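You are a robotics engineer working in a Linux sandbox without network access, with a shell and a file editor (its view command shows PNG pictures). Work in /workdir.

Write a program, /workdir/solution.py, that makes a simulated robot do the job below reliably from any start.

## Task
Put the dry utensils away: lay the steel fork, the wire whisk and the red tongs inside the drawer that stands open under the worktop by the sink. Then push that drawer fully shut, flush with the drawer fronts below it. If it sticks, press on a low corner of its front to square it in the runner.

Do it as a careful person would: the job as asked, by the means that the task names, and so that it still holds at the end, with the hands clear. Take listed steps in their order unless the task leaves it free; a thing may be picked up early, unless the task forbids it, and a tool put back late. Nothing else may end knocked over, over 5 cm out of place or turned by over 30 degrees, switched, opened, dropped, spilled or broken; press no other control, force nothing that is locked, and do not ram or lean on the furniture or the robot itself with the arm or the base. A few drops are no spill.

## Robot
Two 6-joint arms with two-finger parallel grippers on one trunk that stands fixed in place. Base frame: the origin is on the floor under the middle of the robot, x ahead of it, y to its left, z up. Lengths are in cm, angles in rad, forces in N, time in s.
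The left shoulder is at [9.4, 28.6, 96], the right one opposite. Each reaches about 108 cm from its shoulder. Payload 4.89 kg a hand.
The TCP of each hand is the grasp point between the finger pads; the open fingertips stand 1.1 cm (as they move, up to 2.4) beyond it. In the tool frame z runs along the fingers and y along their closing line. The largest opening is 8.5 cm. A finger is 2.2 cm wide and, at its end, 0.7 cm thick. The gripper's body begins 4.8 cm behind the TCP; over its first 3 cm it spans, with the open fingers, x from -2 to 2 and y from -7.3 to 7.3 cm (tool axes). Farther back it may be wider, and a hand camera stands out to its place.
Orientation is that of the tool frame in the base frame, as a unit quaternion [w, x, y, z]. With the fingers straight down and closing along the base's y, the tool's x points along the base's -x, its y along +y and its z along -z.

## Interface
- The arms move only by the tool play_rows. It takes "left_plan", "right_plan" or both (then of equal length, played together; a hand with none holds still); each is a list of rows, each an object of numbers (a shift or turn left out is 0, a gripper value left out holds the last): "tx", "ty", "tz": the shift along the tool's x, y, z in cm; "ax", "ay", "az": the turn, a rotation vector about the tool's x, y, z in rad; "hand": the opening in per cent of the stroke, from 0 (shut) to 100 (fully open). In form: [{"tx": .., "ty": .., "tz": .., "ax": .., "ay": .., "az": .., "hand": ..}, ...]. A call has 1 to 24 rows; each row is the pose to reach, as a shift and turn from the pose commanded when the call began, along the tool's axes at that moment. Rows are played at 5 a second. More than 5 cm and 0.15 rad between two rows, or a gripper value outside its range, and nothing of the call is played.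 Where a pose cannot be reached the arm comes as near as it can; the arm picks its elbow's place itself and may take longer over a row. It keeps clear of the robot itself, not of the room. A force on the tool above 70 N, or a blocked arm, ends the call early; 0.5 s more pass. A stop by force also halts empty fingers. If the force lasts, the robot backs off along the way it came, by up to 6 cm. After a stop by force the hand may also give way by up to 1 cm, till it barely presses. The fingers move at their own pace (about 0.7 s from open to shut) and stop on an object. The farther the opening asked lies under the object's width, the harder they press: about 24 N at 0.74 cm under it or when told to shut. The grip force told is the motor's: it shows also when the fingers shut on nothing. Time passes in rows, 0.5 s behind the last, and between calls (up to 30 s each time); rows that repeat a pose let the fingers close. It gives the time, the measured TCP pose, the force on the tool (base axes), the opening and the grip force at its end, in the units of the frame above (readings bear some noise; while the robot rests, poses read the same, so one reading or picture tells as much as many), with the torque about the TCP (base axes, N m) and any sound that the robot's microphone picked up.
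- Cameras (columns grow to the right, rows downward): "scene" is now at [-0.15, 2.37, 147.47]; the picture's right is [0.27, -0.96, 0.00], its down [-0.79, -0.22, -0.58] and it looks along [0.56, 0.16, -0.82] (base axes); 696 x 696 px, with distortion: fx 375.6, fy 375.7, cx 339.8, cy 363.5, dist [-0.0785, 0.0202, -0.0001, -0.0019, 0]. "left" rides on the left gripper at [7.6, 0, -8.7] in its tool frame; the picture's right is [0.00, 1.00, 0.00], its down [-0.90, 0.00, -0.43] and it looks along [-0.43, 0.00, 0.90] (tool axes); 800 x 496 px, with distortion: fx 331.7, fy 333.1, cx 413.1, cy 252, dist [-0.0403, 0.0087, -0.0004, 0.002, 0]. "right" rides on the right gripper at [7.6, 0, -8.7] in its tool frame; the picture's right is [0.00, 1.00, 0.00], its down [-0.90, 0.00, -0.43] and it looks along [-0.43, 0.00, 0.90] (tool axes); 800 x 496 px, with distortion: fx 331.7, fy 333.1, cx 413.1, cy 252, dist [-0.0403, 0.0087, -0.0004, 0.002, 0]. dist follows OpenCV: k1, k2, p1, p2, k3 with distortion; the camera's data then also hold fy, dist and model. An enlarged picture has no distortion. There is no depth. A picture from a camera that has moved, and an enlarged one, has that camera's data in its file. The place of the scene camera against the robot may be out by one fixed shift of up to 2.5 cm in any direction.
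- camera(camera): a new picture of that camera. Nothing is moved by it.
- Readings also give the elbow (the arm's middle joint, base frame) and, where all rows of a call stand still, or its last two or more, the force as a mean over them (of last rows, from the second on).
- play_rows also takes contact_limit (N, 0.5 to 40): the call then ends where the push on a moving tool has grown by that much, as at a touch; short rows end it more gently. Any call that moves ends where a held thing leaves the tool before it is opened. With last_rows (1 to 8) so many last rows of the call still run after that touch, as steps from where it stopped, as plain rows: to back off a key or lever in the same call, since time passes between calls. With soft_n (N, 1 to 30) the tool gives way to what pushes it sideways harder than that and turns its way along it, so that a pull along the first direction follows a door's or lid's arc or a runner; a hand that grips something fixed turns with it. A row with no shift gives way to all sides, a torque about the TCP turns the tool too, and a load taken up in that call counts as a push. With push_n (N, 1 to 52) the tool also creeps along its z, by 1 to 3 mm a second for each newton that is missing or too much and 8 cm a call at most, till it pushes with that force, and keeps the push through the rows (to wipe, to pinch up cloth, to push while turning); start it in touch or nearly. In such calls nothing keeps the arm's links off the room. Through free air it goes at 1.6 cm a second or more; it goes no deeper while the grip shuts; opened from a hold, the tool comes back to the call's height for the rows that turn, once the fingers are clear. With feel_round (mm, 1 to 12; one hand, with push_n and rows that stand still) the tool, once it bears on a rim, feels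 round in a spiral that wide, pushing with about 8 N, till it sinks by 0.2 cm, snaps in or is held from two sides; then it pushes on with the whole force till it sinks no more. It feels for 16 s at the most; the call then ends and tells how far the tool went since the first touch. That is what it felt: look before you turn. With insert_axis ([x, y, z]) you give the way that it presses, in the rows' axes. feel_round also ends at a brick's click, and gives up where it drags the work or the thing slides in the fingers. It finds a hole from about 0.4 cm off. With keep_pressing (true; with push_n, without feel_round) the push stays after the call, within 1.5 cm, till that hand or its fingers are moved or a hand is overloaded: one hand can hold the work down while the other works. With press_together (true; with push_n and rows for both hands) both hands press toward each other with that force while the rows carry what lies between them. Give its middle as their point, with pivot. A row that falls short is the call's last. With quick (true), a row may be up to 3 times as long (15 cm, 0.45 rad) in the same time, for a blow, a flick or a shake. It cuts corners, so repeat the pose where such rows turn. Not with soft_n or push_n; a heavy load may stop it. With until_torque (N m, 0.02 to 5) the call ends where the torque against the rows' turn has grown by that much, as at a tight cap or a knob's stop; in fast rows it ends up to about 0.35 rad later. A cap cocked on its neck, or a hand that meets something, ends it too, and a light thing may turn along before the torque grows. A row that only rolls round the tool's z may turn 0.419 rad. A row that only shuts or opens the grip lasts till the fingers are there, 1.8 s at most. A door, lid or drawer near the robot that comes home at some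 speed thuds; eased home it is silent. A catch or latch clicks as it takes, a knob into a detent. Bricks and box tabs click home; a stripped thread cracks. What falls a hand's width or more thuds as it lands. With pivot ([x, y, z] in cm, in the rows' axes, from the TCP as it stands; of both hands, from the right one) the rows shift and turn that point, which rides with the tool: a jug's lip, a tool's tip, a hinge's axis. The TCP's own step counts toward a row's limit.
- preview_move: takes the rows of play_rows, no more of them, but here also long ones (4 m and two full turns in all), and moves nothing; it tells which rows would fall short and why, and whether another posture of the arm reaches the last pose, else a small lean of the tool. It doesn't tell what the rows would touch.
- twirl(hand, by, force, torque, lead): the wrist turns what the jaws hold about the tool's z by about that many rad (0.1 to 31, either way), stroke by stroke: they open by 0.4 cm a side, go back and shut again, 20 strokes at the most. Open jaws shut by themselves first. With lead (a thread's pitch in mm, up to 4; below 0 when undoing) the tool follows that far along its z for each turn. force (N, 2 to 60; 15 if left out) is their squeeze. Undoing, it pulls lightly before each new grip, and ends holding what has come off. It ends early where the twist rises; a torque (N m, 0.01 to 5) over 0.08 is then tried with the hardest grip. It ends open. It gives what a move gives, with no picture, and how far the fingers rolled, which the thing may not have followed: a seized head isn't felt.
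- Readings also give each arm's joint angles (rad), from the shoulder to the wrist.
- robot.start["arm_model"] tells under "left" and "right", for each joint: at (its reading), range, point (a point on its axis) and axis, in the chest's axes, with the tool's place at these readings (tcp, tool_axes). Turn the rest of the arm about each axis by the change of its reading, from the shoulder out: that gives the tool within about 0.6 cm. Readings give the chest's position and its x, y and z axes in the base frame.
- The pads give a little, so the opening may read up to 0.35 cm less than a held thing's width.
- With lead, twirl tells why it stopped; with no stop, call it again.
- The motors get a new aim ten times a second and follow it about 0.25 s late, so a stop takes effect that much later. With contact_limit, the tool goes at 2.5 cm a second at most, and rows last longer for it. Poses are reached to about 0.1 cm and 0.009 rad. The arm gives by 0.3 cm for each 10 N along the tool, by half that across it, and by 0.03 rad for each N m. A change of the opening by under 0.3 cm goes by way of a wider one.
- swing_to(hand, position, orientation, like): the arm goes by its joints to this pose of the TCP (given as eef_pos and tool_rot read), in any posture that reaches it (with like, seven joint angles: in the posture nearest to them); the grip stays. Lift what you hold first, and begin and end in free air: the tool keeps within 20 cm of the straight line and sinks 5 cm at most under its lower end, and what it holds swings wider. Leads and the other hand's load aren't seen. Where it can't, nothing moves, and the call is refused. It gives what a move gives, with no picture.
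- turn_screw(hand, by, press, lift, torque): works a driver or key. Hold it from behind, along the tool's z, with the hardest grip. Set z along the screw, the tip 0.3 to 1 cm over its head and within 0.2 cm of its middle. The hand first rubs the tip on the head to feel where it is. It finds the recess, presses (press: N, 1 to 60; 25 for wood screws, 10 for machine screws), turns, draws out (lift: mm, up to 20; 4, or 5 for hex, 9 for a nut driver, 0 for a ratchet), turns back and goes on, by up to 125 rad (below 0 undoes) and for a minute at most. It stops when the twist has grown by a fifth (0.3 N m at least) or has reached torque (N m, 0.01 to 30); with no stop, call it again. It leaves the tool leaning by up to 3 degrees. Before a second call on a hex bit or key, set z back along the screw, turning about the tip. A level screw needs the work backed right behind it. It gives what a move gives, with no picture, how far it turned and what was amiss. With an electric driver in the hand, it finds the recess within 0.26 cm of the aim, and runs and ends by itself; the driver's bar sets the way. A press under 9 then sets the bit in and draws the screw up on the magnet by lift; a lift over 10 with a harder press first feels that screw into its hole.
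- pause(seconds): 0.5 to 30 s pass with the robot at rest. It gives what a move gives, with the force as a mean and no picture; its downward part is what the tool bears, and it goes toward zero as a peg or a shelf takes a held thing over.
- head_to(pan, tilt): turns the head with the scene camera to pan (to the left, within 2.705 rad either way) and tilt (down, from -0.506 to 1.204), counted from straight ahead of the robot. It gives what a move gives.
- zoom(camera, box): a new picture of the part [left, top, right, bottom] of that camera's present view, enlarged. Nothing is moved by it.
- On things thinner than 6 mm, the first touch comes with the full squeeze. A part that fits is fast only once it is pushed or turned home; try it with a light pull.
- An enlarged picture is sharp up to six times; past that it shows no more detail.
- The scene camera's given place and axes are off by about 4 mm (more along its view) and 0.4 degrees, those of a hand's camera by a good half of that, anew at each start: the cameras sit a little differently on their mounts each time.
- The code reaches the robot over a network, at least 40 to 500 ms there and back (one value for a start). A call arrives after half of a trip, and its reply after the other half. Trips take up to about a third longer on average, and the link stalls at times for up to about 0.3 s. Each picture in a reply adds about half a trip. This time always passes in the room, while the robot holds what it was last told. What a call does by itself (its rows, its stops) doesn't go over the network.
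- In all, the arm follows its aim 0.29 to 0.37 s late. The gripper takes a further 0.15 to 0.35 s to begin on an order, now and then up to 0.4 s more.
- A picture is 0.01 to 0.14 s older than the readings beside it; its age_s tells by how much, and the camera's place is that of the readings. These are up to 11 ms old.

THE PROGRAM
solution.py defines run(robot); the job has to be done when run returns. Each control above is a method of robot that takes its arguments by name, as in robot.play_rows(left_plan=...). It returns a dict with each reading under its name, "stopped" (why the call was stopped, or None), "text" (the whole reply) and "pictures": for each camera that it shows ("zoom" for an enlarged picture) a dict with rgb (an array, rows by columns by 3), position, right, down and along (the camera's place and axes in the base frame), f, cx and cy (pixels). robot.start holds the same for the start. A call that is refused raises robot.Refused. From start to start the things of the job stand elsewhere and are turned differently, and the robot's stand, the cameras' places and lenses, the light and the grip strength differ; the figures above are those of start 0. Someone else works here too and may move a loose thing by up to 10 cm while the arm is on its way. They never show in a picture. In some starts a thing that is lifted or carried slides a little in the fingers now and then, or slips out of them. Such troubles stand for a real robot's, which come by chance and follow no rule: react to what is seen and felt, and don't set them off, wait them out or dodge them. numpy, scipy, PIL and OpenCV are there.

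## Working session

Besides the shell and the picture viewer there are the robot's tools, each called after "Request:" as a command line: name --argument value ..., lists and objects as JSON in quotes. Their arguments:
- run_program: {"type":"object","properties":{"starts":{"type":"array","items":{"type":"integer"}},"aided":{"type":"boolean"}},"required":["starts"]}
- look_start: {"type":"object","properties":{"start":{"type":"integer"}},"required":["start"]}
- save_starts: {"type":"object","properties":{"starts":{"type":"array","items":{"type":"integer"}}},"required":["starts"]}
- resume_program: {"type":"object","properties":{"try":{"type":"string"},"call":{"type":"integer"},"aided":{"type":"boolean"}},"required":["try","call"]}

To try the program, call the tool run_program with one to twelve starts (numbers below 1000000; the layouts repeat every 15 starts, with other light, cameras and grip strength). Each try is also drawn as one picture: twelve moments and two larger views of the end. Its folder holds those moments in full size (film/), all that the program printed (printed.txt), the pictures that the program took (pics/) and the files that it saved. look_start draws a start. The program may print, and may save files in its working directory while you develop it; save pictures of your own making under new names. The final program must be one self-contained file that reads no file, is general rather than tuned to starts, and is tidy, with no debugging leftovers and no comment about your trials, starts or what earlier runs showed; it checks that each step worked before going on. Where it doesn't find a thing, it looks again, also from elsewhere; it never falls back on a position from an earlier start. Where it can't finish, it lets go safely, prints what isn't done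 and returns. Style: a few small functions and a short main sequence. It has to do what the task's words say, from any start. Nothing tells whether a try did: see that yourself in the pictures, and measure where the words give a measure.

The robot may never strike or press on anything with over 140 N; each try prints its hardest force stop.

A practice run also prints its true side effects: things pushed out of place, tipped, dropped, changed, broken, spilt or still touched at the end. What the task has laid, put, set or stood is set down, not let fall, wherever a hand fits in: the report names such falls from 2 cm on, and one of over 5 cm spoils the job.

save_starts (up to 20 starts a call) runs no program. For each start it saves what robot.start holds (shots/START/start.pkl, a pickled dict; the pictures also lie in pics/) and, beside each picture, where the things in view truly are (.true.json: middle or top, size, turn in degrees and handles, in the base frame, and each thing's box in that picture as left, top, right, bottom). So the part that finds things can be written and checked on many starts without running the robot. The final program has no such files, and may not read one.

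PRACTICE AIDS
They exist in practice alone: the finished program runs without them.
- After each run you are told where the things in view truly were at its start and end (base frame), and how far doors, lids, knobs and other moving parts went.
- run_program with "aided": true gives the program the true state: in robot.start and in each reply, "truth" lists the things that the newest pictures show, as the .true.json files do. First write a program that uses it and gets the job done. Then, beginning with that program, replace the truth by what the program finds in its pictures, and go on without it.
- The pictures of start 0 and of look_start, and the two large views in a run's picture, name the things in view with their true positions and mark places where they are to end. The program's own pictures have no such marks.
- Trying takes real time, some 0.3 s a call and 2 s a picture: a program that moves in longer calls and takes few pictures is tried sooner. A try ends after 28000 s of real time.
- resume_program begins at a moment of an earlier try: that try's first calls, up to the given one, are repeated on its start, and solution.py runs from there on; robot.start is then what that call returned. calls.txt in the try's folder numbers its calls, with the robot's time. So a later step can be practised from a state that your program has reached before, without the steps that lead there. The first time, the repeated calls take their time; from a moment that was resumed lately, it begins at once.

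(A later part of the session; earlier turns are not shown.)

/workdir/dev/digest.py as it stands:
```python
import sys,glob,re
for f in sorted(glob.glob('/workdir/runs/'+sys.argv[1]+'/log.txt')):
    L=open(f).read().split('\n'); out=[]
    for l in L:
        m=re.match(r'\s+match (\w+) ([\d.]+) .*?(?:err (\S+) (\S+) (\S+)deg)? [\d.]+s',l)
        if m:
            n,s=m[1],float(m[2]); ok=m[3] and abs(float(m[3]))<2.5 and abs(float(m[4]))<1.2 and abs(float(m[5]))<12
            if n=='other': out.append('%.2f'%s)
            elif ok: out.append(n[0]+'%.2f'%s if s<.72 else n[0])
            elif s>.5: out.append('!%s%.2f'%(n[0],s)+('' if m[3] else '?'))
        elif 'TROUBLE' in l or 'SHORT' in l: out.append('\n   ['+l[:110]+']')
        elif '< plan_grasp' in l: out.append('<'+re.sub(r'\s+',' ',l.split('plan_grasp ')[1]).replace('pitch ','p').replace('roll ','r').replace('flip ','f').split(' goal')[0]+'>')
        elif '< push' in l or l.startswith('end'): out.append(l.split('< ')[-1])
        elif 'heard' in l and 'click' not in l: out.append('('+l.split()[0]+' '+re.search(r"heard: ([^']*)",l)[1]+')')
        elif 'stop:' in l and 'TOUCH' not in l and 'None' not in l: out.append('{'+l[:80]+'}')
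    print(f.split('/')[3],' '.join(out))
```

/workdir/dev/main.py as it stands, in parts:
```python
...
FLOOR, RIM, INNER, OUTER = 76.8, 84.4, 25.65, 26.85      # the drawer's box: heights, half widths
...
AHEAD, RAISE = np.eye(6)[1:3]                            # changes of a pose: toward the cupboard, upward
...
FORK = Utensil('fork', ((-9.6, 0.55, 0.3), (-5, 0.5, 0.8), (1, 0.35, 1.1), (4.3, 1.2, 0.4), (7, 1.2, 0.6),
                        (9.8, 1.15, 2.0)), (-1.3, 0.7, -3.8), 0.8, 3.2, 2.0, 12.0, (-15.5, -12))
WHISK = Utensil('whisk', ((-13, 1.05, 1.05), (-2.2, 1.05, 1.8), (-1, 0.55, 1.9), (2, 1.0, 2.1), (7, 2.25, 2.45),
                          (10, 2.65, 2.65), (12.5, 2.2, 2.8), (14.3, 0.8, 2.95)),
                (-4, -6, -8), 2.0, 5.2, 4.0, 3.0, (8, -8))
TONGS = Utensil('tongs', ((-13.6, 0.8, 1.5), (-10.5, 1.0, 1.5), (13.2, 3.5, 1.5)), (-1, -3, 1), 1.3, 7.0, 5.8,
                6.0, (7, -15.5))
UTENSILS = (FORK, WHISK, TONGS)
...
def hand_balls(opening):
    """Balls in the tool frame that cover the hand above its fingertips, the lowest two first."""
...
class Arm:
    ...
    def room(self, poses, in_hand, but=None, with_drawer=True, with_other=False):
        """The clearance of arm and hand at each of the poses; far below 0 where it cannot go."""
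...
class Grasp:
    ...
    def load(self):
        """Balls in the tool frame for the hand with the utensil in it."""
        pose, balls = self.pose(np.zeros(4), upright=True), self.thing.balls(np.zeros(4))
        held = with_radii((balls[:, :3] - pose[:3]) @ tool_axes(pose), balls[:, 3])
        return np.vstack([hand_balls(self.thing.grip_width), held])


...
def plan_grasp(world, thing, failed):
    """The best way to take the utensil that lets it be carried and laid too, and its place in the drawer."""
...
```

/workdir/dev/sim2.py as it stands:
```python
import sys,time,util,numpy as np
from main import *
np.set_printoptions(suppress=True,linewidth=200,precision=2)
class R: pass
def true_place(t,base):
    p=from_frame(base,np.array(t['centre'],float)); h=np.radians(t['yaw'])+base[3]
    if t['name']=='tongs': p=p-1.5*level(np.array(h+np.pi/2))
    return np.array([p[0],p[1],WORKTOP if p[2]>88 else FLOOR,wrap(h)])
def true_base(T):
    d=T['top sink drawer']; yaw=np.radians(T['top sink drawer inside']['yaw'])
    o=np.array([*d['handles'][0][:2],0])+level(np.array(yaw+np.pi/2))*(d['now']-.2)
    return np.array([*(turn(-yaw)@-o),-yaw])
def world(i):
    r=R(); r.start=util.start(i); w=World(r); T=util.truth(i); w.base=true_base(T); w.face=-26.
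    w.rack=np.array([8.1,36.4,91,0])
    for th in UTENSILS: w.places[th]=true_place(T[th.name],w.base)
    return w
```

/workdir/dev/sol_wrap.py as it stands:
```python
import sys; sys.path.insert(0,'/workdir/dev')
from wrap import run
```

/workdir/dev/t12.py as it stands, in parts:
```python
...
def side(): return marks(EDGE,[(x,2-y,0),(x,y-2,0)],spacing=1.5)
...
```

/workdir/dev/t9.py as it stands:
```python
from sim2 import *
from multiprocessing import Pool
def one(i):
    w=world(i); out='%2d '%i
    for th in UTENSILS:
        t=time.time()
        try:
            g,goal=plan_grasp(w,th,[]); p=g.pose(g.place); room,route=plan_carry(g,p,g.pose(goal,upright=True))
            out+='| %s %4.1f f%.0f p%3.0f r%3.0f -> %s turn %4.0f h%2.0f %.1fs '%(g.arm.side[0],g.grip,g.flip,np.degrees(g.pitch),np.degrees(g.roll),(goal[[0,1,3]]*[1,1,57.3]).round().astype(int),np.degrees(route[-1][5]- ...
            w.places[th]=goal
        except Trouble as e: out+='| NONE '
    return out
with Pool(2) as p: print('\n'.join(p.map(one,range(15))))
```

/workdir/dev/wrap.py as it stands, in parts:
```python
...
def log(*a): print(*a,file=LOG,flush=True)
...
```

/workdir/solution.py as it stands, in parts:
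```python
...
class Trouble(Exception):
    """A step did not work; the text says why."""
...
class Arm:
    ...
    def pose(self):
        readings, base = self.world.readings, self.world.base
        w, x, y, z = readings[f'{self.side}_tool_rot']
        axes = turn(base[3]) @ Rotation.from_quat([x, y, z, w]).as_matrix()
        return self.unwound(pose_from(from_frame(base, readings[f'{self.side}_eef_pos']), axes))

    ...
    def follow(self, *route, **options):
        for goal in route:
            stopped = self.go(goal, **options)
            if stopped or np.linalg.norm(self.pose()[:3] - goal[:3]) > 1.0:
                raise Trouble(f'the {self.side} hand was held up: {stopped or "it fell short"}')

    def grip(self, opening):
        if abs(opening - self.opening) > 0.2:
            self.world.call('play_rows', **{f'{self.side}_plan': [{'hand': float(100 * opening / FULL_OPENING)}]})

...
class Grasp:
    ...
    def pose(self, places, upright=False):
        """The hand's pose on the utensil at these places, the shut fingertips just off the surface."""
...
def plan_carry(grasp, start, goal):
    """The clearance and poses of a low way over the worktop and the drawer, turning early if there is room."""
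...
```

```bash
cd /workdir/dev; export OMP_NUM_THREADS=1 OPENBLAS_NUM_THREADS=1; sed -i "s/r%3.0f -> %s turn/r%3.0f o%.1f -> %s turn/; s/np.degrees(g.roll),(goal/np.degrees(g.roll),g.opening,(goal/" t9.py; time python t9.py; python - <<'E'
import sys; sys.path.insert(0,'.')
from sim2 import *
w=world(10); w.places[FORK]=np.array([-20.1,19.6,91,np.pi]); w.places[TONGS]=np.array([-22,14.7,91,0.])
g,goal=plan_grasp(w,FORK,[]); print(g.arm.side,g.grip,g.flip,g.pitch,g.roll,g.opening)
E
```

```text
 0 | l -1.3 f3 p  0 r  0 o3.2 -> [-14 -12 135] turn  -36 h 8 1.5s | l -4.0 f3 p  0 r  0 o5.2 -> [  8 -10 180] turn  -38 h 5 1.7s | l -1.0 f0 p  0 r  0 o7.0 -> [  8 -15   0] turn  -12 h 5 4.2s 
 1 | l -1.3 f3 p  0 r  0 o3.2 -> [-14 -12 135] turn  -40 h 5 0.8s | r -4.0 f3 p  0 r-25 o5.2 -> [  8 -10 180] turn   -3 h 5 4.3s | r -1.0 f0 p  0 r -6 o7.0 -> [  8 -15   0] turn -168 h 5 7.9s 
 2 | l -1.3 f0 p  0 r  0 o3.2 -> [-14 -12  45] turn   42 h12 2.2s | r -4.0 f0 p  0 r 18 o5.2 -> [  8 -10   0] turn   22 h 5 3.7s | l -1.0 f3 p 12 r  0 o7.0 -> [  6 -15 180] turn    6 h 5 2.2s 
 3 | r -1.3 f3 p-12 r  0 o3.2 -> [-14 -12 135] turn  -25 h 5 0.6s | r -4.0 f0 p  0 r  0 o5.2 -> [  8 -10   0] turn  -19 h 5 1.0s | r -1.0 f0 p  0 r  0 o7.0 -> [  8 -15 180] turn    0 h 5 4.9s 
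 4 | l -1.3 f0 p  0 r  0 o3.2 -> [-14 -12 315] turn  -37 h12 3.7s | l -4.0 f3 p  0 r  0 o5.2 -> [  8 -10 180] turn   16 h 5 2.8s | l -1.0 f0 p  0 r  0 o7.0 -> [  8 -15   0] turn -149 h 5 5.6s 
 5 | r -1.3 f3 p-12 r  0 o3.2 -> [-14 -12 135] turn  -40 h 5 5.2s | r -4.0 f3 p  0 r  0 o5.2 -> [  8 -10   0] turn   11 h 5 2.7s | l -1.0 f0 p  0 r  0 o7.0 -> [  8 -15 180] turn    8 h 5 6.4s 
 6 | l -1.3 f0 p 25 r  0 o3.2 -> [-14 -12  45] turn -143 h 5 4.0s | r -4.0 f0 p  0 r  0 o5.2 -> [  8 -10   0] turn  -15 h 5 1.4s | l -1.0 f3 p  0 r  0 o7.0 -> [  6 -15 180] turn -156 h 5 4.0s 
 7 | l -1.3 f3 p-12 r  0 o3.2 -> [-14 -12 135] turn   37 h 5 5.4s | r -4.0 f3 p  0 r  0 o5.2 -> [  8 -10   0] turn   12 h 5 2.7s | l -1.0 f3 p 12 r  0 o7.0 -> [  8 -15 180] turn -177 h 5 8.5s 
 8 | l -1.3 f3 p-12 r  0 o3.2 -> [-14 -12 315] turn  -45 h 5 5.0s | r -4.0 f3 p  0 r 18 o5.2 -> [  8 -10   0] turn    4 h 5 2.2s | l  1.0 f3 p  0 r  0 o7.0 -> [ 10 -15 180] turn   -4 h 5 6.2s 
 9 | l -1.3 f3 p  0 r  0 o3.2 -> [-14 -12 135] turn  -38 h 5 2.1s | r -4.0 f0 p  0 r 12 o5.2 -> [  8 -10   0] turn   10 h 5 3.3s | l -1.0 f3 p 25 r  0 o7.0 -> [  8 -15 180] turn  -24 h 5 5.2s 
10 | l -1.3 f3 p  0 r  0 o3.2 -> [-14 -12 135] turn  -45 h 5 1.0s | r -4.0 f3 p  0 r-12 o5.2 -> [  8 -10 180] turn   -4 h 5 2.9s | l -1.0 f0 p-12 r  0 o7.0 -> [  8 -15   0] turn   -1 h 5 5.9s 
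11 | l -1.3 f0 p  0 r  0 o3.2 -> [-14 -12 315] turn  -34 h 5 1.4s | l -4.0 f0 p  0 r  0 o5.2 -> [  8 -10   0] turn   21 h 5 2.8s | l  1.0 f3 p  0 r  0 o7.0 -> [ 10 -15 180] turn -212 h 5 5.8s 
12 | l -1.3 f0 p  0 r  0 o3.2 -> [-14 -12 135] turn  -11 h 8 1.8s | r -4.0 f0 p  0 r  0 o5.2 -> [  8 -10   0] turn  -18 h 5 1.9s | l -1.0 f3 p  0 r  0 o7.0 -> [  8 -15 180] turn -178 h 5 7.0s 
13 | l -1.3 f0 p 25 r  0 o3.2 -> [-14 -12 135] turn  -53 h 5 4.8s | r -4.0 f0 p  0 r-12 o5.2 -> [  8 -10 180] turn    2 h 5 2.0s | r -1.0 f3 p  0 r  0 o7.0 -> [  8 -15   0] turn  169 h 5 8.6s 
14 | l -1.3 f0 p  0 r  0 o3.2 -> [-14 -12 315] turn  -38 h 8 0.9s | r -4.0 f0 p-12 r 25 o5.2 -> [  8 -10   0] turn    3 h 5 4.7s | r  1.0 f0 p  0 r  6 o7.0 -> [ 10 -15 180] turn  184 h 5 8.4s 
left -1.3 3.141592653589793 0.20943951023931956 0.0 2.0
real	1m31.736s
user	2m46.915s
sys	0m2.352s
```

```bash
cd /workdir/runs; grep -h "left the tool" */log.txt */printed.txt | cut -c1-200; ls | wc -l; grep -l "left the tool" */log.txt
```

```text
25 t=42   stop: stopped in row 3 (left hand): the held thing left the tool; the commanded pose is now the  [] [array([-16.7,  15.4, 101.5,   0. ,   0. ,   1.7])]
25 < lay TROUBLE the left hand was held up: stopped in row 3 (left hand): the held thing left the tool; the commanded pose is now the measured one
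75 t=141   stop: stopped in row 7 (right hand): the held thing left the tool; the commanded pose is now the [] [array([-14. ,   5.2,  98.6,  -0. ,   0. ,   3.1])]
75 < lay TROUBLE the right hand was held up: stopped in row 7 (right hand): the held thing left the tool; the commanded pose is now the measured one
26 t=40   stop: row 2 (right hand): the held thing left the tool [] [array([-16.7,  17.6, 101.8,  -0. ,  -0. ,   1.7])]
  carry 1 stopped in row 9 (left hand): the held thing left the tool; the commanded pose is now the measured one 0.0 134.9 []
TROUBLE tongs carry stopped: stopped in row 9 (left hand): the held thing left the tool; the commanded pose is now the measured one
  carry 0 stopped in row 7 (left hand): the held thing left the tool; the commanded pose is now the measured one 0.02 39.6 []
TROUBLE fork carry stopped: stopped in row 7 (left hand): the held thing left the tool; the commanded pose is now the measured one
Looking again, because the left hand was held up: stopped in row 3 (left hand): the held thing left the tool; the commanded pose is now the measured one.
Looking again, because the right hand was held up: stopped in row 7 (right hand): the held thing left the tool; the commanded pose is now the measured one.
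Leaving out a view, because the right hand was held up: stopped in row 2 (right hand): the held thing left the tool; the commanded pose is now the measured one.
Looking again, because the right hand was held up: stopped in row 3 (right hand): the held thing left the tool; the commanded pose is now the measured one.
59
011_start37/log.txt
012_start33/log.txt
014_start37/log.txt
```

```bash
cd /workdir/dev; cat > wrap_drop.py <<'E'
"""dev only: lets go of each utensil once partway, to practise the recovery"""
import wrap
from wrap import *
_lay=main.lay; DONE=set(); RNG=np.random.default_rng()
def lay(grasp,goal):
    if grasp.thing.name in DONE: return _lay(grasp,goal)
    DONE.add(grasp.thing.name)
    arm=grasp.arm; route=plan_carry(grasp,arm.pose(),grasp.pose(goal,upright=True))[1]
    f=RNG.uniform(0,1.3); a,b,c=route[1:4]
    p=a+(b-a)*f if f<1 else b+(c-b)*(f-1)
    arm.follow(*route[:2 if f<1 else 3],p,shift=2.5)
    log(S['n'],'TROUBLE forced drop',grasp.thing.name,'%.2f'%f,arm.pose())
    arm.grip(grasp.thing.wide); arm.grip(0)
    raise Trouble('forced drop')
main.lay=lay
E
printf "import sys; sys.path.insert(0,'/workdir/dev')\nfrom wrap_drop import run\n" > sol_drop.py; cp sol_drop.py ../solution.py
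```

```text
(no output)
```

Request:
run_program --starts '[60,63,67,71]' --aided true

```text
start 60: the program ran to its end; ended at 354 s after 169 calls; force stops 0; side effects: tongs was dropped, not set down; picture: runs/017_start60/film.png
truly, at the start (base frame, cm): fork middle [55.6, 54.2, 92.1], turned 126.0 degrees; top sink drawer inside top [59.2, 18.4, 76.8], turned -45.0 degrees; whisk middle [64.2, 22.6, 93.7], turned 173.0 degrees; tongs middle [41.7, 39.7, 92.5], turned -33.0 degrees; top sink drawer middle [54.5, 13.7, 78.7], slid to 30.0 (shut 0.0, open 47.5); sponge middle [58.0, 69.3, 92.6]; dish rack middle [89.8, 37.5, 97.3], turned -45.0 degrees; dish brush middle [74.2, 67.2, 93.0], turned 25.0 degrees
truly, at the end (base frame, cm): fork middle [61.1, 40.5, 76.9], turned 90.0 degrees; whisk middle [78.1, 26.4, 79.4], turned 134.0 degrees; tongs middle [71.2, 47.9, 78.2], turned -29.0 degrees; top sink drawer middle [75.7, 34.9, 78.7], slid to -0.0 (shut 0.0, open 47.5); second sink drawer middle [75.7, 34.9, 64.1], slid to -0.0 (shut 0.0, open 47.5)
truly, parts that move: top sink drawer slides from 0 (shut) to 475 (open) mm: 300 at the start, 0 to 300 on the way, -0 at the end; second sink drawer slides from 0 (shut) to 475 (open) mm: 0 at the start, 0 to 0 on the way, -0 at the end; third sink drawer slides from 0 (shut) to 475 (open) mm: 0 at the start, 0 to 0 on the way, 0 at the end
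Looking again, because forced drop.
Looking again, because the fingers missed the fork.
Looking again, because the left hand was held up: stopped in row 2 (left hand): the held thing left the tool; the commanded pose is now the measured one.
Looking again, because forced drop.
Leaving it, because no hand can take the tongs from where it lies to the drawer.
The drawer is shut.

start 63: the program ran to its end; ended at 377 s after 188 calls; force stops 0; side effects: tongs was dropped, not set down; whisk was dropped, not set down; picture: runs/017_start63/film.png
truly, at the start (base frame, cm): fork middle [86.5, -4.9, 92.1], turned 70.0 degrees; top sink drawer inside top [64.9, -28.9, 76.8], turned -90.0 degrees; whisk middle [72.7, -41.7, 93.7], turned -71.0 degrees; tongs middle [76.2, -1.0, 92.5], turned 90.0 degrees; top sink drawer middle [58.2, -28.9, 78.7], slid to 30.0 (shut 0.0, open 47.5)
truly, at the end (base frame, cm): fork middle [81.3, -14.8, 77.8], turned 45.0 degrees; whisk middle [83.6, -37.2, 78.1], turned -89.0 degrees; tongs middle [82.1, -30.7, 80.7], turned 89.0 degrees; top sink drawer middle [88.2, -28.9, 78.7], slid to -0.0 (shut 0.0, open 47.5); second sink drawer middle [88.2, -28.9, 64.1], slid to -0.0 (shut 0.0, open 47.5)
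truly, parts that move: top sink drawer slides from 0 (shut) to 475 (open) mm: 300 at the start, -0 to 300 on the way, -0 at the end; second sink drawer slides from 0 (shut) to 475 (open) mm: 0 at the start, 0 to 0 on the way, -0 at the end; third sink drawer slides from 0 (shut) to 475 (open) mm: 0 at the start, 0 to 0 on the way, 0 at the end
Looking again, because forced drop.
Looking again, because forced drop.
Looking again, because forced drop.
The drawer is shut.

start 67: the program ran to its end; ended at 316 s after 151 calls; force stops 0; side effects: tongs was dropped, not set down; picture: runs/017_start67/film.png
truly, at the start (base frame, cm): fork middle [67.2, -6.4, 92.1], turned 8.0 degrees; top sink drawer inside top [49.9, -23.9, 76.8], turned -90.0 degrees; whisk middle [55.5, -32.1, 93.7], turned -102.0 degrees; tongs middle [58.5, 12.2, 92.7], turned -93.0 degrees; top sink drawer middle [43.3, -23.9, 78.7], slid to 30.0 (shut 0.0, open 47.5)
truly, at the end (base frame, cm): fork middle [66.8, -9.7, 77.8], turned 45.0 degrees; whisk middle [68.7, -34.2, 78.9], turned -91.0 degrees; tongs middle [78.3, -31.2, 78.2], turned 85.0 degrees; top sink drawer middle [73.3, -23.9, 78.7], slid to -0.0 (shut 0.0, open 47.5); second sink drawer middle [73.3, -23.9, 64.1], slid to -0.0 (shut 0.0, open 47.5); right sink cupboard door middle [53.5, 27.8, 44.3], turned to 0.0 degrees (shut 0.0, open 94.0); third sink drawer middle [73.3, -23.9, 49.6], slid to 0.0 (shut 0.0, open 47.5)
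truly, parts that move: top sink drawer slides from 0 (shut) to 475 (open) mm: 300 at the start, -0 to 300 on the way, -0 at the end; second sink drawer slides from 0 (shut) to 475 (open) mm: 0 at the start, 0 to 0 on the way, -0 at the end; right sink cupboard door turns from 0 (shut) to 94 (open) degrees: 0 at the start, 0 to 0 on the way, 0 at the end; third sink drawer slides from 0 (shut) to 475 (open) mm: 0 at the start, 0 to 0 on the way, 0 at the end
Looking again, because the left hand was held up: stopped in row 1 (left hand): the held thing left the tool; the commanded pose is now the measured one.
Looking again, because forced drop.
Looking again, because forced drop.
Leaving it, because no hand can take the tongs from where it lies to the drawer.
The drawer is shut.

start 71: the program ran to its end; ended at 407 s after 163 calls; force stops 0; side effects: tongs was dropped, not set down; picture: runs/017_start71/film.png
truly, at the start (base frame, cm): fork middle [51.9, 48.1, 92.1], turned -56.0 degrees; top sink drawer inside top [59.2, 11.3, 76.8], turned -45.0 degrees; whisk middle [68.9, 12.7, 93.7], turned -66.0 degrees; tongs middle [46.4, 31.6, 92.3], turned -13.0 degrees; top sink drawer middle [54.5, 6.6, 78.7], slid to 30.0 (shut 0.0, open 47.5); sponge middle [58.0, 62.2, 92.6]; washing-up liquid middle [69.3, 76.4, 102.2], turned -45.0 degrees; dish brush middle [74.2, 60.1, 93.0], turned 25.0 degrees
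truly, at the end (base frame, cm): fork middle [61.7, 33.1, 77.8], turned 138.0 degrees; whisk middle [78.4, 19.6, 79.4], turned -44.0 degrees; tongs middle [69.8, 41.4, 78.2], turned -14.0 degrees; top sink drawer middle [75.7, 27.9, 78.7], slid to -0.0 (shut 0.0, open 47.5); second sink drawer middle [75.7, 27.9, 64.1], slid to -0.0 (shut 0.0, open 47.5)
truly, parts that move: top sink drawer slides from 0 (shut) to 475 (open) mm: 300 at the start, 0 to 300 on the way, -0 at the end; second sink drawer slides from 0 (shut) to 475 (open) mm: 0 at the start, 0 to 0 on the way, -0 at the end; third sink drawer slides from 0 (shut) to 475 (open) mm: 0 at the start, 0 to 0 on the way, 0 at the end
Looking again, because the fork is not seen where it lay.
Looking again, because forced drop.
Looking again, because forced drop.
Looking again, because forced drop.
Leaving it, because no hand can take the tongs from where it lies to the drawer.
The drawer is shut.
```

```bash
cd /workdir/dev; cp sol_wrap.py /tmp/x.py; cp main.py ../solution.py; python digest.py '017*'; grep -n -A14 "forced drop tongs" ../runs/017_start6[07]/log.txt ../runs/017_start71/log.txt | grep -E "match tongs|forced" | cut -c1-170
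```

```text
017_start60 0.89 0.96 0.98 w t f t0.43 <left at -1.3 f3 p0 r0 o3.2> f f f 
   [33 TROUBLE forced drop fork 0.60 [-13.5  -5.7 101.7  -0.    0.   -0.8]] (34 thud) f <right at -1.3 f0 p0 r0 o3.2> f f f 
   [57 < take TROUBLE the fingers missed the fork] f <left at -1.3 f0 p0 r0 o2.0> f f f f <left at -4.0 f3 p0 r0 o5.2> w w w {102 t=198   stop: row 2 (left hand): the held thing left the tool [] [array([ 3.} w <left at -4.0 f3 p0 r0 o4.0> w w w w <left at -1.0 f0 p12 r0 o7.0> t t t 
   [140 TROUBLE forced drop tongs 0.11 [-11.8   2.8  98.7   0.    0.2  -0. ]] w f t 
   [154 < plan_grasp TROUBLE no hand can take the tongs from where it lies to the drawer] {161 t=338   stop:  ['heard: click'] [array([-13.2,  -0. ,  81.2,   1.1,  -0. ,  } push 0.01 end 169 353.6
017_start63 0.77 0.97 0.88 w t f f <right at -1.3 f3 p-12 r0 o3.2> f f f 
   [28 TROUBLE forced drop fork 1.26 [-12.8 -13.3  94.9   0.1   0.1  -0.8]] f <right at -1.3 f0 p0 r0 o3.2> f f f f <right at -4.0 f3 p0 r0 o5.2> w w w 
   [73 TROUBLE forced drop whisk 0.45 [ 6.5 -1.7 98.5  0.   0.   3.1]] f w <right at -4.0 f3 p0 r6 o5.2> w w w w <right at -1.0 f0 p0 r0 o7.0> t t t 
   [118 TROUBLE forced drop tongs 0.73 [ 2.8 -9.6 98.6 -0.  -0.   3.1]] w f t <right at -1.0 f0 p12 r0 o7.0> t0.65 !t0.78 <right at -1.0 f0 p12 r0 o7.0> t0.58 <right at -1.0 f0 p12 r0 o7.0> t0.62 !t0.78 <right at -1.0 f0 p12 r0 o7.0> t0.63 <right at -1.0 f0 p12 r0 o7.0> t0.67 !t0.77 <right at -1.0 f0 p12 r0 o7.0> t0.58 <right at -1.0 f0 p12 r0 o7.0> t0.67 !t0.75 <right at -1.0 f0 p12 r0 o7.0> t0.65 <right at -1.0 f0 p12 r0 o7.0> t0.63 !t0.75 push 0.02 end 188 377.2
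017_start67 0.83 0.99 0.96 w f0.65 t f <left at -1.3 f3 p-12 r0 o3.2> f f f {28 t=52   stop: row 1 (left hand): the held thing left the tool [] [array([-14.1} f <right at -1.3 f0 p0 r0 o3.2> f f f f <right at -4.0 f3 p0 r0 o5.2> w w w 
   [67 TROUBLE forced drop whisk 1.30 [  4.  -10.   94.    0.   -0.    3.1]] (68 thud) f w <right at -4.0 f0 p0 r6 o5.2> w w w w <left at -1.0 f0 p12 r0 o7.0> t t t 
   [117 TROUBLE forced drop tongs 0.83 [  4.9 -11.6  98.9  -0.   -0.2   3.1]] w f !t1.03 
   [136 < plan_grasp TROUBLE no hand can take the tongs from where it lies to the drawer] 
   [151 SHORT left hand out of reach, approached as far as the arm can: row 1 (row 1: the arm would meet the robot] push 0.01 end 151 316.3
017_start71 0.77 0.98 0.95 w t f <left at -1.3 f3 p0 r0 o3.2> f f0.46 f <left at -1.3 f3 p0 r0 o3.2> f f f 
   [37 TROUBLE forced drop fork 0.16 [-20.9  -1.8  98.6   0.   -0.    2.4]] f0.57 f <left at -1.3 f0 p-25 r0 o3.2> f f f f <left at -4.0 f3 p0 r0 o5.2> w w w 
   [93 TROUBLE forced drop whisk 0.12 [ 2.9  3.4 98.6  0.   0.   3.1]] w <left at -4.0 f3 p0 r0 o5.2> w w w w <left at -1.0 f3 p0 r0 o7.0> t t t 
   [134 TROUBLE forced drop tongs 0.22 [-11.1   0.4  98.6  -0.    0.    3.1]] w f t 
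   [148 < plan_grasp TROUBLE no hand can take the tongs from where it lies to the drawer] {155 t=389   stop:  ['heard: click'] [array([-13.1,   0.1,  81.1,   1.1,  -0. ,  } push 0.01 end 163 406.8
../runs/017_start60/log.txt:135:140 TROUBLE forced drop tongs 0.11 [-11.8   2.8  98.7   0.    0.2  -0. ]
../runs/017_start60/log.txt-140-    match tongs 0.05 [-11.   -1.5  91. ] -6 true [-11.7  -1.   78.2] err 0.6 -0.7 -22deg 0.4s
../runs/017_start60/log.txt-142-    match tongs 0.05 [-54.  -2.  91.] -180 true [-11.7  -1.   78.2] err -40.9 10.7 164deg 0.4s
../runs/017_start60/log.txt-144-    match tongs 0.05 [-38.  -2.  91.] -180 true [-11.7  -1.   78.2] err -25.5 6.3 164deg 0.4s
../runs/017_start60/log.txt-148-    match tongs 0.94 [-11.8  -1.   76.8] 17 true [-11.7  -1.   78.2] err -0.1 0.0 0deg 0.3s
../runs/017_start67/log.txt:109:117 TROUBLE forced drop tongs 0.83 [  4.9 -11.6  98.9  -0.   -0.2   3.1]
../runs/017_start67/log.txt-114-    match tongs 0.05 [ 3.5 -1.  91. ] -6 true [ 7.5  1.4 78.2] err 3.7 2.7 179deg 0.3s
../runs/017_start67/log.txt-116-    match tongs 0.05 [-12.5  -1.5  91. ] -6 true [ 7.5  1.4 78.2] err 19.6 4.6 179deg 0.4s
../runs/017_start67/log.txt-118-    match tongs 0.05 [-2.5  1.  91. ] -18 true [ 7.5  1.4 78.2] err 9.9 1.2 167deg 0.5s
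../runs/017_start67/log.txt-122-    match tongs 1.03 [ 7.6 -2.  76.8] 174 true [ 7.5  1.4 78.2] err -0.4 3.4 -1deg 0.3s
../runs/017_start71/log.txt:129:134 TROUBLE forced drop tongs 0.22 [-11.1   0.4  98.6  -0.    0.    3.1]
../runs/017_start71/log.txt-134-    match tongs 0.05 [-18.  -2.  91.] -180 true [-12.7  -1.5  78.2] err -4.8 2.3 149deg 0.3s
../runs/017_start71/log.txt-136-    match tongs 0.05 [-54.  -2.  91.] -180 true [-12.7  -1.5  78.2] err -35.6 20.8 149deg 0.6s
../runs/017_start71/log.txt-138-    match tongs 0.05 [-38.  -2.  91.] -180 true [-12.7  -1.5  78.2] err -21.9 12.6 149deg 0.4s
../runs/017_start71/log.txt-142-    match tongs 0.94 [-13.2  -1.7  76.8] 31 true [-12.7  -1.5  78.2] err -0.5 0.1 0deg 0.3s
```

```bash
cd /workdir/dev; grep -n -A75 "forced drop whisk" ../runs/017_start63/log.txt | cut -c1-150
```

```text
75:73 TROUBLE forced drop whisk 0.45 [ 6.5 -1.7 98.5  0.   0.   3.1]
76-75 > clear_hands
77-77 < clear_hands 
78-77 > survey
79-80 t=142 zoom right eye [  5.9   4.  134.4]
80-    match whisk 0.22 [30.5 13.2 91. ] -94 true [10.2 -8.6 78.1] err 9.3 28.3 -69deg 0.9s
81-82 t=146 zoom right eye [-19.6  -9.6 142.3]
82-    match whisk 0.43 [-44.8  22.3  91. ] 73 true [10.2 -8.6 78.1] err -62.9 4.9 98deg 1.3s
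83-84 t=150 zoom right eye [ -4.8   1.  137.8]
84-    match whisk 0.18 [-36.6  29.4  91. ] 135 true [10.2 -8.6 78.1] err -58.5 14.7 160deg 1.1s
85-86 t=154 zoom right eye [ -2.1 -10.6 120.8]
86-    match fork 0.92 [-13.8 -12.6  76.8] 134 true [-14.  -12.2  77.8] err -0.4 0.1 -1deg 0.3s
87-    match whisk 0.88 [10.  -8.7 76.8] -25 true [10.2 -8.6 78.1] err -0.1 -0.2 -0deg 1.0s
88-86 < survey 
89-86 > plan_grasp whisk
90-86 < plan_grasp right at -4.0 flip 3 pitch 0 roll 6 o5.2 goal [  8.  -10.   76.8   0. ]
91-88 t=162 camera right eye [ 12.3 -12.2 101.3]
92-    match whisk 0.90 [10.3 -8.4 76.8] -27 true [10.2 -8.6 78.1] err -0.0 0.2 -2deg 0.3s
93-91 t=167 camera right eye [ 12.6 -11.4  93. ]
94-    match whisk 0.87 [10.3 -8.5 76.8] -26 true [10.2 -8.6 78.1] err 0.0 0.2 -1deg 0.3s
95-91 > take
96-93 t=172   stop: row 11 (right hand): TOUCH [] [array([ 6.7, -6.7, 79.1,  0.1, -0. ,  2.7])]
97-95 t=173 camera right eye [ 13. -11.  88.]
98-    match whisk 0.91 [ 9.7 -8.2 76.8] -26 true [10.2 -8.6 78.1] err -0.6 0.2 -1deg 0.3s
99-96 < take [8.51, 2.05]
100-96 > lay
101-100 t=184   stop: row 11 (right hand): TOUCH [] [array([ 4. , -9.9, 79.5,  0. , -0. ,  3.1])]
102-104 < lay 
103-105 t=190 camera right eye [ 11.5 -10.  107. ]
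104-    match whisk 0.95 [ 7.9 -9.9 76.8] 0 true [  7.9 -10.2  78.1] err -0.1 0.3 -1deg 0.3s
105-105 > plan_grasp tongs
106-105 < plan_grasp right at -1.0 flip 0 pitch 0 roll 0 o7.0 goal [  8.  -15.   76.8 180. ]
107-107 t=200 camera right eye [-19.1  14.2 115.3]
108-    match tongs 0.82 [-27.2  14.5  91. ] 180 true [-27.8  14.4  92.5] err -0.6 -0.1 -0deg 0.1s
109-110 t=203 camera right eye [-18.7  14.4 107.2]
110-    match tongs 0.85 [-27.4  14.5  91. ] -180 true [-27.8  14.4  92.5] err -0.5 -0.1 0deg 0.1s
111-110 > take
112-112 t=208   stop: row 11 (right hand): TOUCH [] [array([-26.2,  14.3,  92.6,   0. ,   0. ,   3.2])]
113-114 t=209 camera right eye [-18.9  14.5 102.3]
114-    match tongs 0.91 [-26.9  14.5  91. ] -179 true [-27.8  14.4  92.5] err -0.9 -0.0 0deg 0.1s
115-115 < take [8.51, 1.23]
116-118 TROUBLE forced drop tongs 0.73 [ 2.8 -9.6 98.6 -0.  -0.   3.1]
117-120 > clear_hands
118-122 < clear_hands 
119-122 > survey
120-125 t=232 zoom right eye [  6.2   4.1 134.3]
121-    match tongs 0.05 [-18.  -2.  91.] -180 true [ 1.9 -9.9 80.7] err 20.1 -7.2 2deg 0.3s
122-127 t=235 zoom right eye [-19.4  -9.2 142.2]
123-    match tongs 0.05 [-54.  -2.  91.] -180 true [ 1.9 -9.9 80.7] err 56.1 -6.1 2deg 0.4s
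124-129 t=238 zoom right eye [ -4.8   0.6 137.8]
125-    match tongs 0.05 [-38.  -2.  91.] -180 true [ 1.9 -9.9 80.7] err 40.1 -6.6 2deg 0.4s
126-131 t=241 zoom right eye [ -1.9 -10.4 120.6]
127-    match whisk 0.80 [  8.4 -10.   76.8] -3 true [  8.4 -10.   78.1] err -0.0 -0.0 -3deg 0.4s
128-    match fork 0.95 [-13.9 -12.5  76.8] 134 true [-14.  -12.2  77.8] err -0.3 0.2 -1deg 0.3s
129-    match tongs 0.84 [  3.4 -10.4  76.8] 179 true [ 1.9 -9.9 80.7] err -1.5 0.4 1deg 0.4s
130-131 < survey 
131-131 > plan_grasp tongs
132-131 < plan_grasp right at -1.0 flip 0 pitch 12 roll 0 o7.0 goal [  8.  -15.   76.8 180. ]
133-133 t=251 camera right eye [  6.9 -10.5 102.4]
134-    match tongs 0.65 [ 3.5 -9.9 76.8] 178 true [ 1.9 -9.9 80.7] err -1.7 -0.1 0deg 0.1s
135-136 t=255 camera right eye [  8.6 -10.   94.5]
136-    match tongs 0.78 [  6.  -10.2  76.8] -179 true [ 1.9 -9.9 80.7] err -4.1 0.2 3deg 0.1s
137-137 > plan_grasp tongs
138-137 < plan_grasp right at -1.0 flip 0 pitch 12 roll 0 o7.0 goal [  8.  -15.   76.8 180. ]
139-140 t=263 camera right eye [  9.6 -10.3 102.2]
140-    match tongs 0.58 [ 2.7 -9.9 76.8] 178 true [ 1.9 -9.9 80.7] err -0.8 -0.1 -0deg 0.1s
141-140 > plan_grasp tongs
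142-140 < plan_grasp right at -1.0 flip 0 pitch 12 roll 0 o7.0 goal [  8.  -15.   76.8 180. ]
143-142 t=269 camera right eye [  6.2 -10.  102.4]
144-    match tongs 0.62 [  3.6 -10.   76.8] 178 true [ 1.9 -9.9 80.7] err -1.8 0.1 -0deg 0.1s
145-145 t=273 camera right eye [  8.6 -10.2  94.4]
146-    match tongs 0.78 [ 5.8 -9.9 76.8] 176 true [ 1.9 -9.9 80.7] err -4.0 -0.2 -2deg 0.1s
147-146 > plan_grasp tongs
148-146 < plan_grasp right at -1.0 flip 0 pitch 12 roll 0 o7.0 goal [  8.  -15.   76.8 180. ]
149-149 t=282 camera right eye [  9.4 -10.1 102.3]
150-    match tongs 0.63 [  3.4 -10.   76.8] 179 true [ 1.9 -9.9 80.7] err -1.6 0.1 0deg 0.1s
```

```bash
cd /workdir/runs; grep -h -B3 -A16 "left the tool" 017_start67/log.txt | cut -c1-170 | head -40; echo; grep -h -B4 -A12 "left the tool" 017_start60/log.txt | cut -c1-170; sed -n 24,30p 017_start67/calls.txt; echo; grep -h -B6 -A10 "75 t=141" 012_start33/log.txt | cut -c1-170
```

```text
24 t=45 camera left eye [-17.9  22.7 103.9]
    match fork 0.89 [-17.4  19.   91. ] 99 true [-17.5  18.8  92.1] err 0.1 -0.2 1deg 0.2s
25 < take [0.85, 8.55]
28 t=52   stop: row 1 (left hand): the held thing left the tool [] [array([-14.1,   5.1,  98.8,   0.1,   0.1,  -0.8])]
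28 > clear_hands
30 < clear_hands 
30 > survey
33 t=61 zoom right eye [  4.6  11.5 130. ]
    match fork 0.95 [-15.    7.4  91. ] 122 true [-15.2   7.8  92.1] err -0.5 0.1 0deg 0.7s
33 < survey 
33 > plan_grasp fork
33 < plan_grasp right at -1.3 flip 0 pitch 0 roll 0 o3.2 goal [-14.  -12.   76.8 135. ]
35 t=66 camera right eye [-10.6  -0.3 115.1]
    match fork 0.94 [-15.1   7.6  91. ] 122 true [-15.2   7.8  92.1] err -0.3 0.1 1deg 0.3s
38 t=70 camera right eye [-10.4   0.2 107.3]
    match fork 0.93 [-15.3   7.6  91. ] 121 true [-15.2   7.8  92.1] err -0.2 0.2 -0deg 0.3s
38 > take
40 t=74   stop: row 10 (right hand): TOUCH [] [array([-14.7,   6.5,  93.4,   0. ,  -0. ,   2.1])]
42 t=75 camera right eye [-10.8  -0.  102.2]
    match fork 0.91 [-15.5   7.8  91. ] 122 true [-15.2   7.8  92.1] err 0.1 0.2 0deg 0.2s

97 t=192   stop: row 11 (left hand): TOUCH [] [array([ 3.8, 10.3, 93.1,  0. , -0. ,  0.7])]
99 t=193 camera left eye [ -2.    5.5 102.3]
    match whisk 0.72 [ 1.6  8.4 91. ] -139 true [ 0.8  7.7 93.7] err -1.1 -0.1 3deg 0.3s
100 < take [2.01, 8.52]
102 t=198   stop: row 2 (left hand): the held thing left the tool [] [array([ 3.8, 10.1, 98.7,  0. , -0. ,  0.7])]
102 > clear_hands
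104 < clear_hands 
104 > survey
107 t=206 zoom left eye [  6.    3.9 134.2]
    match whisk 0.76 [ 1.3  7.9 91. ] -143 true [ 1.3  7.5 93.7] err -0.2 -0.3 -1deg 0.9s
107 < survey 
107 > plan_grasp whisk
107 < plan_grasp left at -4.0 flip 3 pitch 0 roll 0 o4.0 goal [  8.  -10.   76.8 180. ]
109 t=215 camera left eye [ -1.5   5.6 115.3]
    match whisk 0.90 [ 1.3  7.4 91. ] -140 true [ 1.3  7.5 93.7] err 0.1 0.1 2deg 0.5s
112 t=219 camera left eye [ -1.5   5.1 107.2]
    match whisk 0.76 [ 1.4  7.6 91. ] -141 true [ 1.3  7.5 93.7] err -0.1 -0.0 1deg 0.4s
24 45.1 s camera
25 47.1 s play_rows
26 48.5 s play_rows
27 51.1 s play_rows
28 52.0 s play_rows
29 53.6 s play_rows
30 54.9 s play_rows

68 > take
70 t=134   stop: stopped in row 10 (right hand): the force on the tool changed by as much as was asked; the [] [array([-25.9,  14.2,  92.6,   0. ,  -0. ,   3.1])]
72 t=135 camera right (496, 800) eye [-18.2  14.4 102.2]
    match other 0.89 [-26.2  14.3  91. ] -179  0.1s
73 < take [8.52, 1.26]
73 > lay
75 t=141   stop: stopped in row 7 (right hand): the held thing left the tool; the commanded pose is now the [] [array([-14. ,   5.2,  98.6,  -0. ,   0. ,   3.1])]
75 < lay TROUBLE the right hand was held up: stopped in row 7 (right hand): the held thing left the tool; the commanded pose is now the measured one
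75 > clear_hands
77 < clear_hands 
77 > survey
80 t=149 zoom [187, 22, 642, 276] (499, 800) eye [  6.4   4.1 134.2]
    match tongs 0.33 [-18.9   8.7  91. ] 180 true [-20.6   9.3  92.5] err -1.7 0.6 1deg 0.3s
82 t=152 zoom [202, 9, 604, 274] (499, 800) eye [-20.   -9.6 142.2]
    match tongs 1.05 [-20.4   8.8  91. ] 179 true [-20.6   9.3  92.5] err -0.2 0.5 0deg 0.4s
82 < survey 
82 > plan_grasp tongs
```

```bash
cd /workdir/dev; export OMP_NUM_THREADS=1 OPENBLAS_NUM_THREADS=1; python - <<'E'
s=open('main.py').read()
def rep(a,b,n=1):
    global s
    assert s.count(a)==n,(a,s.count(a))
    s=s.replace(a,b)
rep("(-1.3, 0.7, -3.8), 0.8","(-1.3, 0.7, -3.8, -6.5), 0.8")
rep("(-4, -6, -8), 2.0, 5.2, 4.0, 3.0, (8, -8))","(-4, -6, -8, -10.5), 2.0, 5.2, 4.0, 3.0, (8, -15.5))")
rep("""(13.2, 3.5, 1.5)), (-1, -3, 1), 1.3, 7.0, 5.8,
                6.0, (7, -15.5))""","""(13.2, 3.5, 1.5)),
                (-1, -3, 1, -6, -8.5), 1.3, 7.0, 5.8, 6.0, (7, -9.5))""")
open('main.py','w').write(s)
E
cat > t15.py <<'E'
from sim2 import *
from multiprocessing import Pool
GO={FORK:np.array([-14,-12,FLOOR,2.36]),WHISK:np.array([8,-15,FLOOR,0.])}
def one(a):
    i,k,p=a; w=world(i); th=UTENSILS[k]
    for t in UTENSILS[:k]: w.places[t]=GO[t]
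    p=np.array([p[0],p[1],FLOOR,np.radians(p[2])]); w.places[th]=p; t=time.time()
    try:
        g,goal=plan_grasp(w,th,[]); q=g.pose(p); room,route=plan_carry(g,q,g.pose(goal,upright=True))
        return a,'%s %4.1f p%3.0f r%3.0f o%.1f h%2.0f %s %.0fs'%(g.arm.side[0],g.grip,np.degrees(g.pitch),np.degrees(g.roll),g.opening,route[0][2]-q[2],(goal[[0,1,3]]*[1,1,57.3]).round(),time.time()-t)
    except Trouble: return a,'NONE %.0fs'%(time.time()-t)
with Pool(2) as p:
    for r in p.map(one,[(0,2,(-11.8,-1,17)),(11,2,(-13,-1.6,31)),(7,2,(7.5,1.4,175)),(7,2,(7.5,-3,175)),(7,2,(7.5,-5,175)),(3,1,(8,-1,0)),(3,1,(8,-3,0)),(3,1,(8,-5,0)),(3,0,(-14,-1,20)),(3,0,(-14,-3,0)),(3,0,(-14,-20,0)),(3,0,(-23,-10,90))],chunksize=1): print(*r)
E
python t15.py; python t9.py | cut -c60-
```

```text
(0, 2, (-11.8, -1, 17)) l -6.0 p-12 r 35 o5.8 h17 [  4.  -9. 180.] 6s
(11, 2, (-13, -1.6, 31)) l -3.0 p-12 r 35 o5.8 h17 [  4.  -9. 180.] 12s
(7, 2, (7.5, 1.4, 175)) NONE 4s
(7, 2, (7.5, -3, 175)) r -1.0 p 25 r-35 o5.8 h 5 [  8.  -9. 180.] 3s
(7, 2, (7.5, -5, 175)) l -1.0 p 12 r-25 o5.8 h 5 [  6.  -9. 180.] 3s
(3, 1, (8, -1, 0)) l -10.5 p 12 r 45 o4.0 h 5 [  6. -13.   0.] 3s
(3, 1, (8, -3, 0)) r -4.0 p  0 r 35 o4.0 h 5 [  6. -13.   0.] 6s
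(3, 1, (8, -5, 0)) r -4.0 p  0 r 25 o5.2 h 5 [  6. -13.   0.] 4s
(3, 0, (-14, -1, 20)) r -1.3 p-12 r 35 o3.2 h 5 [-14. -12.  45.] 13s
(3, 0, (-14, -3, 0)) r -1.3 p  0 r 35 o2.0 h 5 [-14. -12.  45.] 11s
(3, 0, (-14, -20, 0)) r -1.3 p  0 r-25 o2.0 h 5 [-14. -12.  45.] 13s
(3, 0, (-23, -10, 90)) r -1.3 p  0 r 25 o2.0 h 5 [-14. -12.  45.] 6s
8 1.5s | l -4.0 f3 p  0 r  0 o5.2 -> [  8 -13 180] turn  -38 h 5 1.8s | l -1.0 f0 p  0 r  0 o7.0 -> [ 8 -8  0] turn  -12 h 5 5.8s 
5 0.8s | r -4.0 f3 p  0 r-25 o5.2 -> [  8 -13 180] turn   -3 h 5 5.3s | l -1.0 f3 p-12 r  0 o7.0 -> [ 8 -8  0] turn  192 h 5 10.6s 
2 2.3s | r -4.0 f0 p  0 r 18 o5.2 -> [  6 -13   0] turn   22 h 5 4.9s | l  1.0 f3 p 25 r  0 o7.0 -> [ 10  -8 180] turn    6 h 5 12.2s 
5 0.7s | r -4.0 f0 p  0 r  0 o5.2 -> [  6 -13   0] turn  -19 h 5 1.7s | r -1.0 f0 p  0 r  0 o7.0 -> [  6  -8 180] turn    0 h 5 7.5s 
2 4.1s | l -4.0 f3 p  0 r  0 o5.2 -> [  8 -13 180] turn   16 h 5 3.2s | l -1.0 f0 p  0 r  0 o7.0 -> [ 8 -8  0] turn -149 h 5 8.1s 
5 4.7s | r -4.0 f3 p  0 r  0 o5.2 -> [  6 -13   0] turn   11 h 5 3.4s | l -1.0 f0 p  0 r  0 o7.0 -> [  6  -8 180] turn    8 h 5 7.8s 
5 4.3s | r -4.0 f0 p  0 r  0 o5.2 -> [  6 -13   0] turn  -15 h 5 1.9s | l  1.0 f3 p 38 r  0 o7.0 -> [ 10  -8 180] turn -156 h 8 16.1s 
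5 4.9s | r -4.0 f3 p  0 r  0 o5.2 -> [  6 -13   0] turn   12 h 5 2.4s | l -1.0 f3 p  0 r  0 o7.0 -> [  6  -8 180] turn -177 h 5 9.4s 
5 4.3s | r -4.0 f3 p  0 r 18 o5.2 -> [  8 -13   0] turn    4 h 5 2.7s | l -1.0 f3 p  0 r  0 o7.0 -> [  6  -8 180] turn   -4 h 5 6.8s 
5 2.2s | r -4.0 f0 p  0 r 12 o5.2 -> [  6 -13   0] turn   10 h 5 3.8s | l -1.0 f3 p 12 r  0 o7.0 -> [  6  -8 180] turn  -24 h 5 7.2s 
5 0.8s | r -4.0 f3 p  0 r-12 o5.2 -> [  8 -13 180] turn   -4 h 5 2.8s | l -1.0 f0 p-12 r  0 o7.0 -> [ 8 -8  0] turn   -1 h 5 6.8s 
5 1.5s | l -4.0 f0 p  0 r  0 o5.2 -> [  8 -13   0] turn   21 h 5 3.6s | l -1.0 f0 p  0 r  0 o7.0 -> [  6  -8 180] turn  148 h 5 7.4s 
8 2.3s | r -4.0 f0 p  0 r  0 o5.2 -> [  6 -13   0] turn  -18 h 5 2.5s | r -1.0 f3 p  0 r  0 o7.0 -> [  6  -8 180] turn -178 h 5 12.2s 
5 3.7s | r -4.0 f0 p  0 r-12 o5.2 -> [  8 -13 180] turn    2 h 5 1.6s | r -1.0 f3 p  0 r  0 o7.0 -> [ 8 -8  0] turn  169 h 5 8.2s 
8 1.2s | r -4.0 f0 p-12 r 25 o5.2 -> [  8 -13   0] turn    3 h 5 6.2s | r -1.0 f0 p  0 r  6 o7.0 -> [  6  -8 180] turn  184 h 5 9.0s 
```

```bash
cd /workdir/dev; export OMP_NUM_THREADS=1 OPENBLAS_NUM_THREADS=1; python - <<'E'
from sim2 import *
w=world(3); arm=w.arms[1]
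for th,grip in ((WHISK,-4),(TONGS,-1)):
    g=Grasp(arm,th,w.places[th],grip,0,0,0,th.wide); w.places={}
    ys=np.arange(-6,-19,-1.); places=np.array([[8,y,FLOOR,0] for y in ys]); poses=g.pose(places,True); oh=hand_balls(th.narrow)
    print(th.name,ys)
    for h,ih in [(5,g.load()),(11,g.load()),(0,oh[2:]),(5,oh),(19,oh)]: print(h,arm.room(poses+RAISE*h,ih,but=th))
    w=world(3); arm=w.arms[1]
E
```

```text
whisk [ -6.  -7.  -8.  -9. -10. -11. -12. -13. -14. -15. -16. -17. -18.]
5 [-1.3  -0.3   0.7   1.7   2.57  2.57  2.57  2.57  2.57  2.57  2.57  2.55  1.6 ]
11 [2.45 3.19 4.02 4.89 5.6  5.92 5.92 5.92 5.92 5.92 5.92 5.51 4.63]
0 [ 0.26  0.72  1.43  2.26  2.82  2.82  2.82  2.82  2.01  1.11  0.31 -0.27 -1.1 ]
5 [-1.3  -0.3   0.7   1.7   2.7   3.7   4.7   5.18  4.35  3.52  2.55  1.6   0.69]
19 [6.8  7.31 7.91 7.99 7.99 7.99 7.99 7.99 7.99 7.99 7.99 7.99 7.99]
tongs [ -6.  -7.  -8.  -9. -10. -11. -12. -13. -14. -15. -16. -17. -18.]
5 [-1.3  -0.3   0.7   0.95  0.95  0.95  0.95  0.95  0.95  0.95  0.95  0.95  0.95]
11 [2.5  3.12 3.12 3.12 3.12 3.12 3.12 3.12 3.12 3.12 3.12 3.12 3.12]
0 [ 0.27  0.73  1.43  2.26  2.81  2.81  2.81  2.81  2.01  1.11  0.3  -0.7  -1.7 ]
5 [-1.3  -0.3   0.7   1.7   2.7   3.7   4.7   4.43  3.62  2.65  1.69  0.78 -0.04]
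19 [6.7  7.11 7.33 7.37 7.41 7.45 7.49 7.54 7.59 7.64 7.69 7.75 7.81]
```

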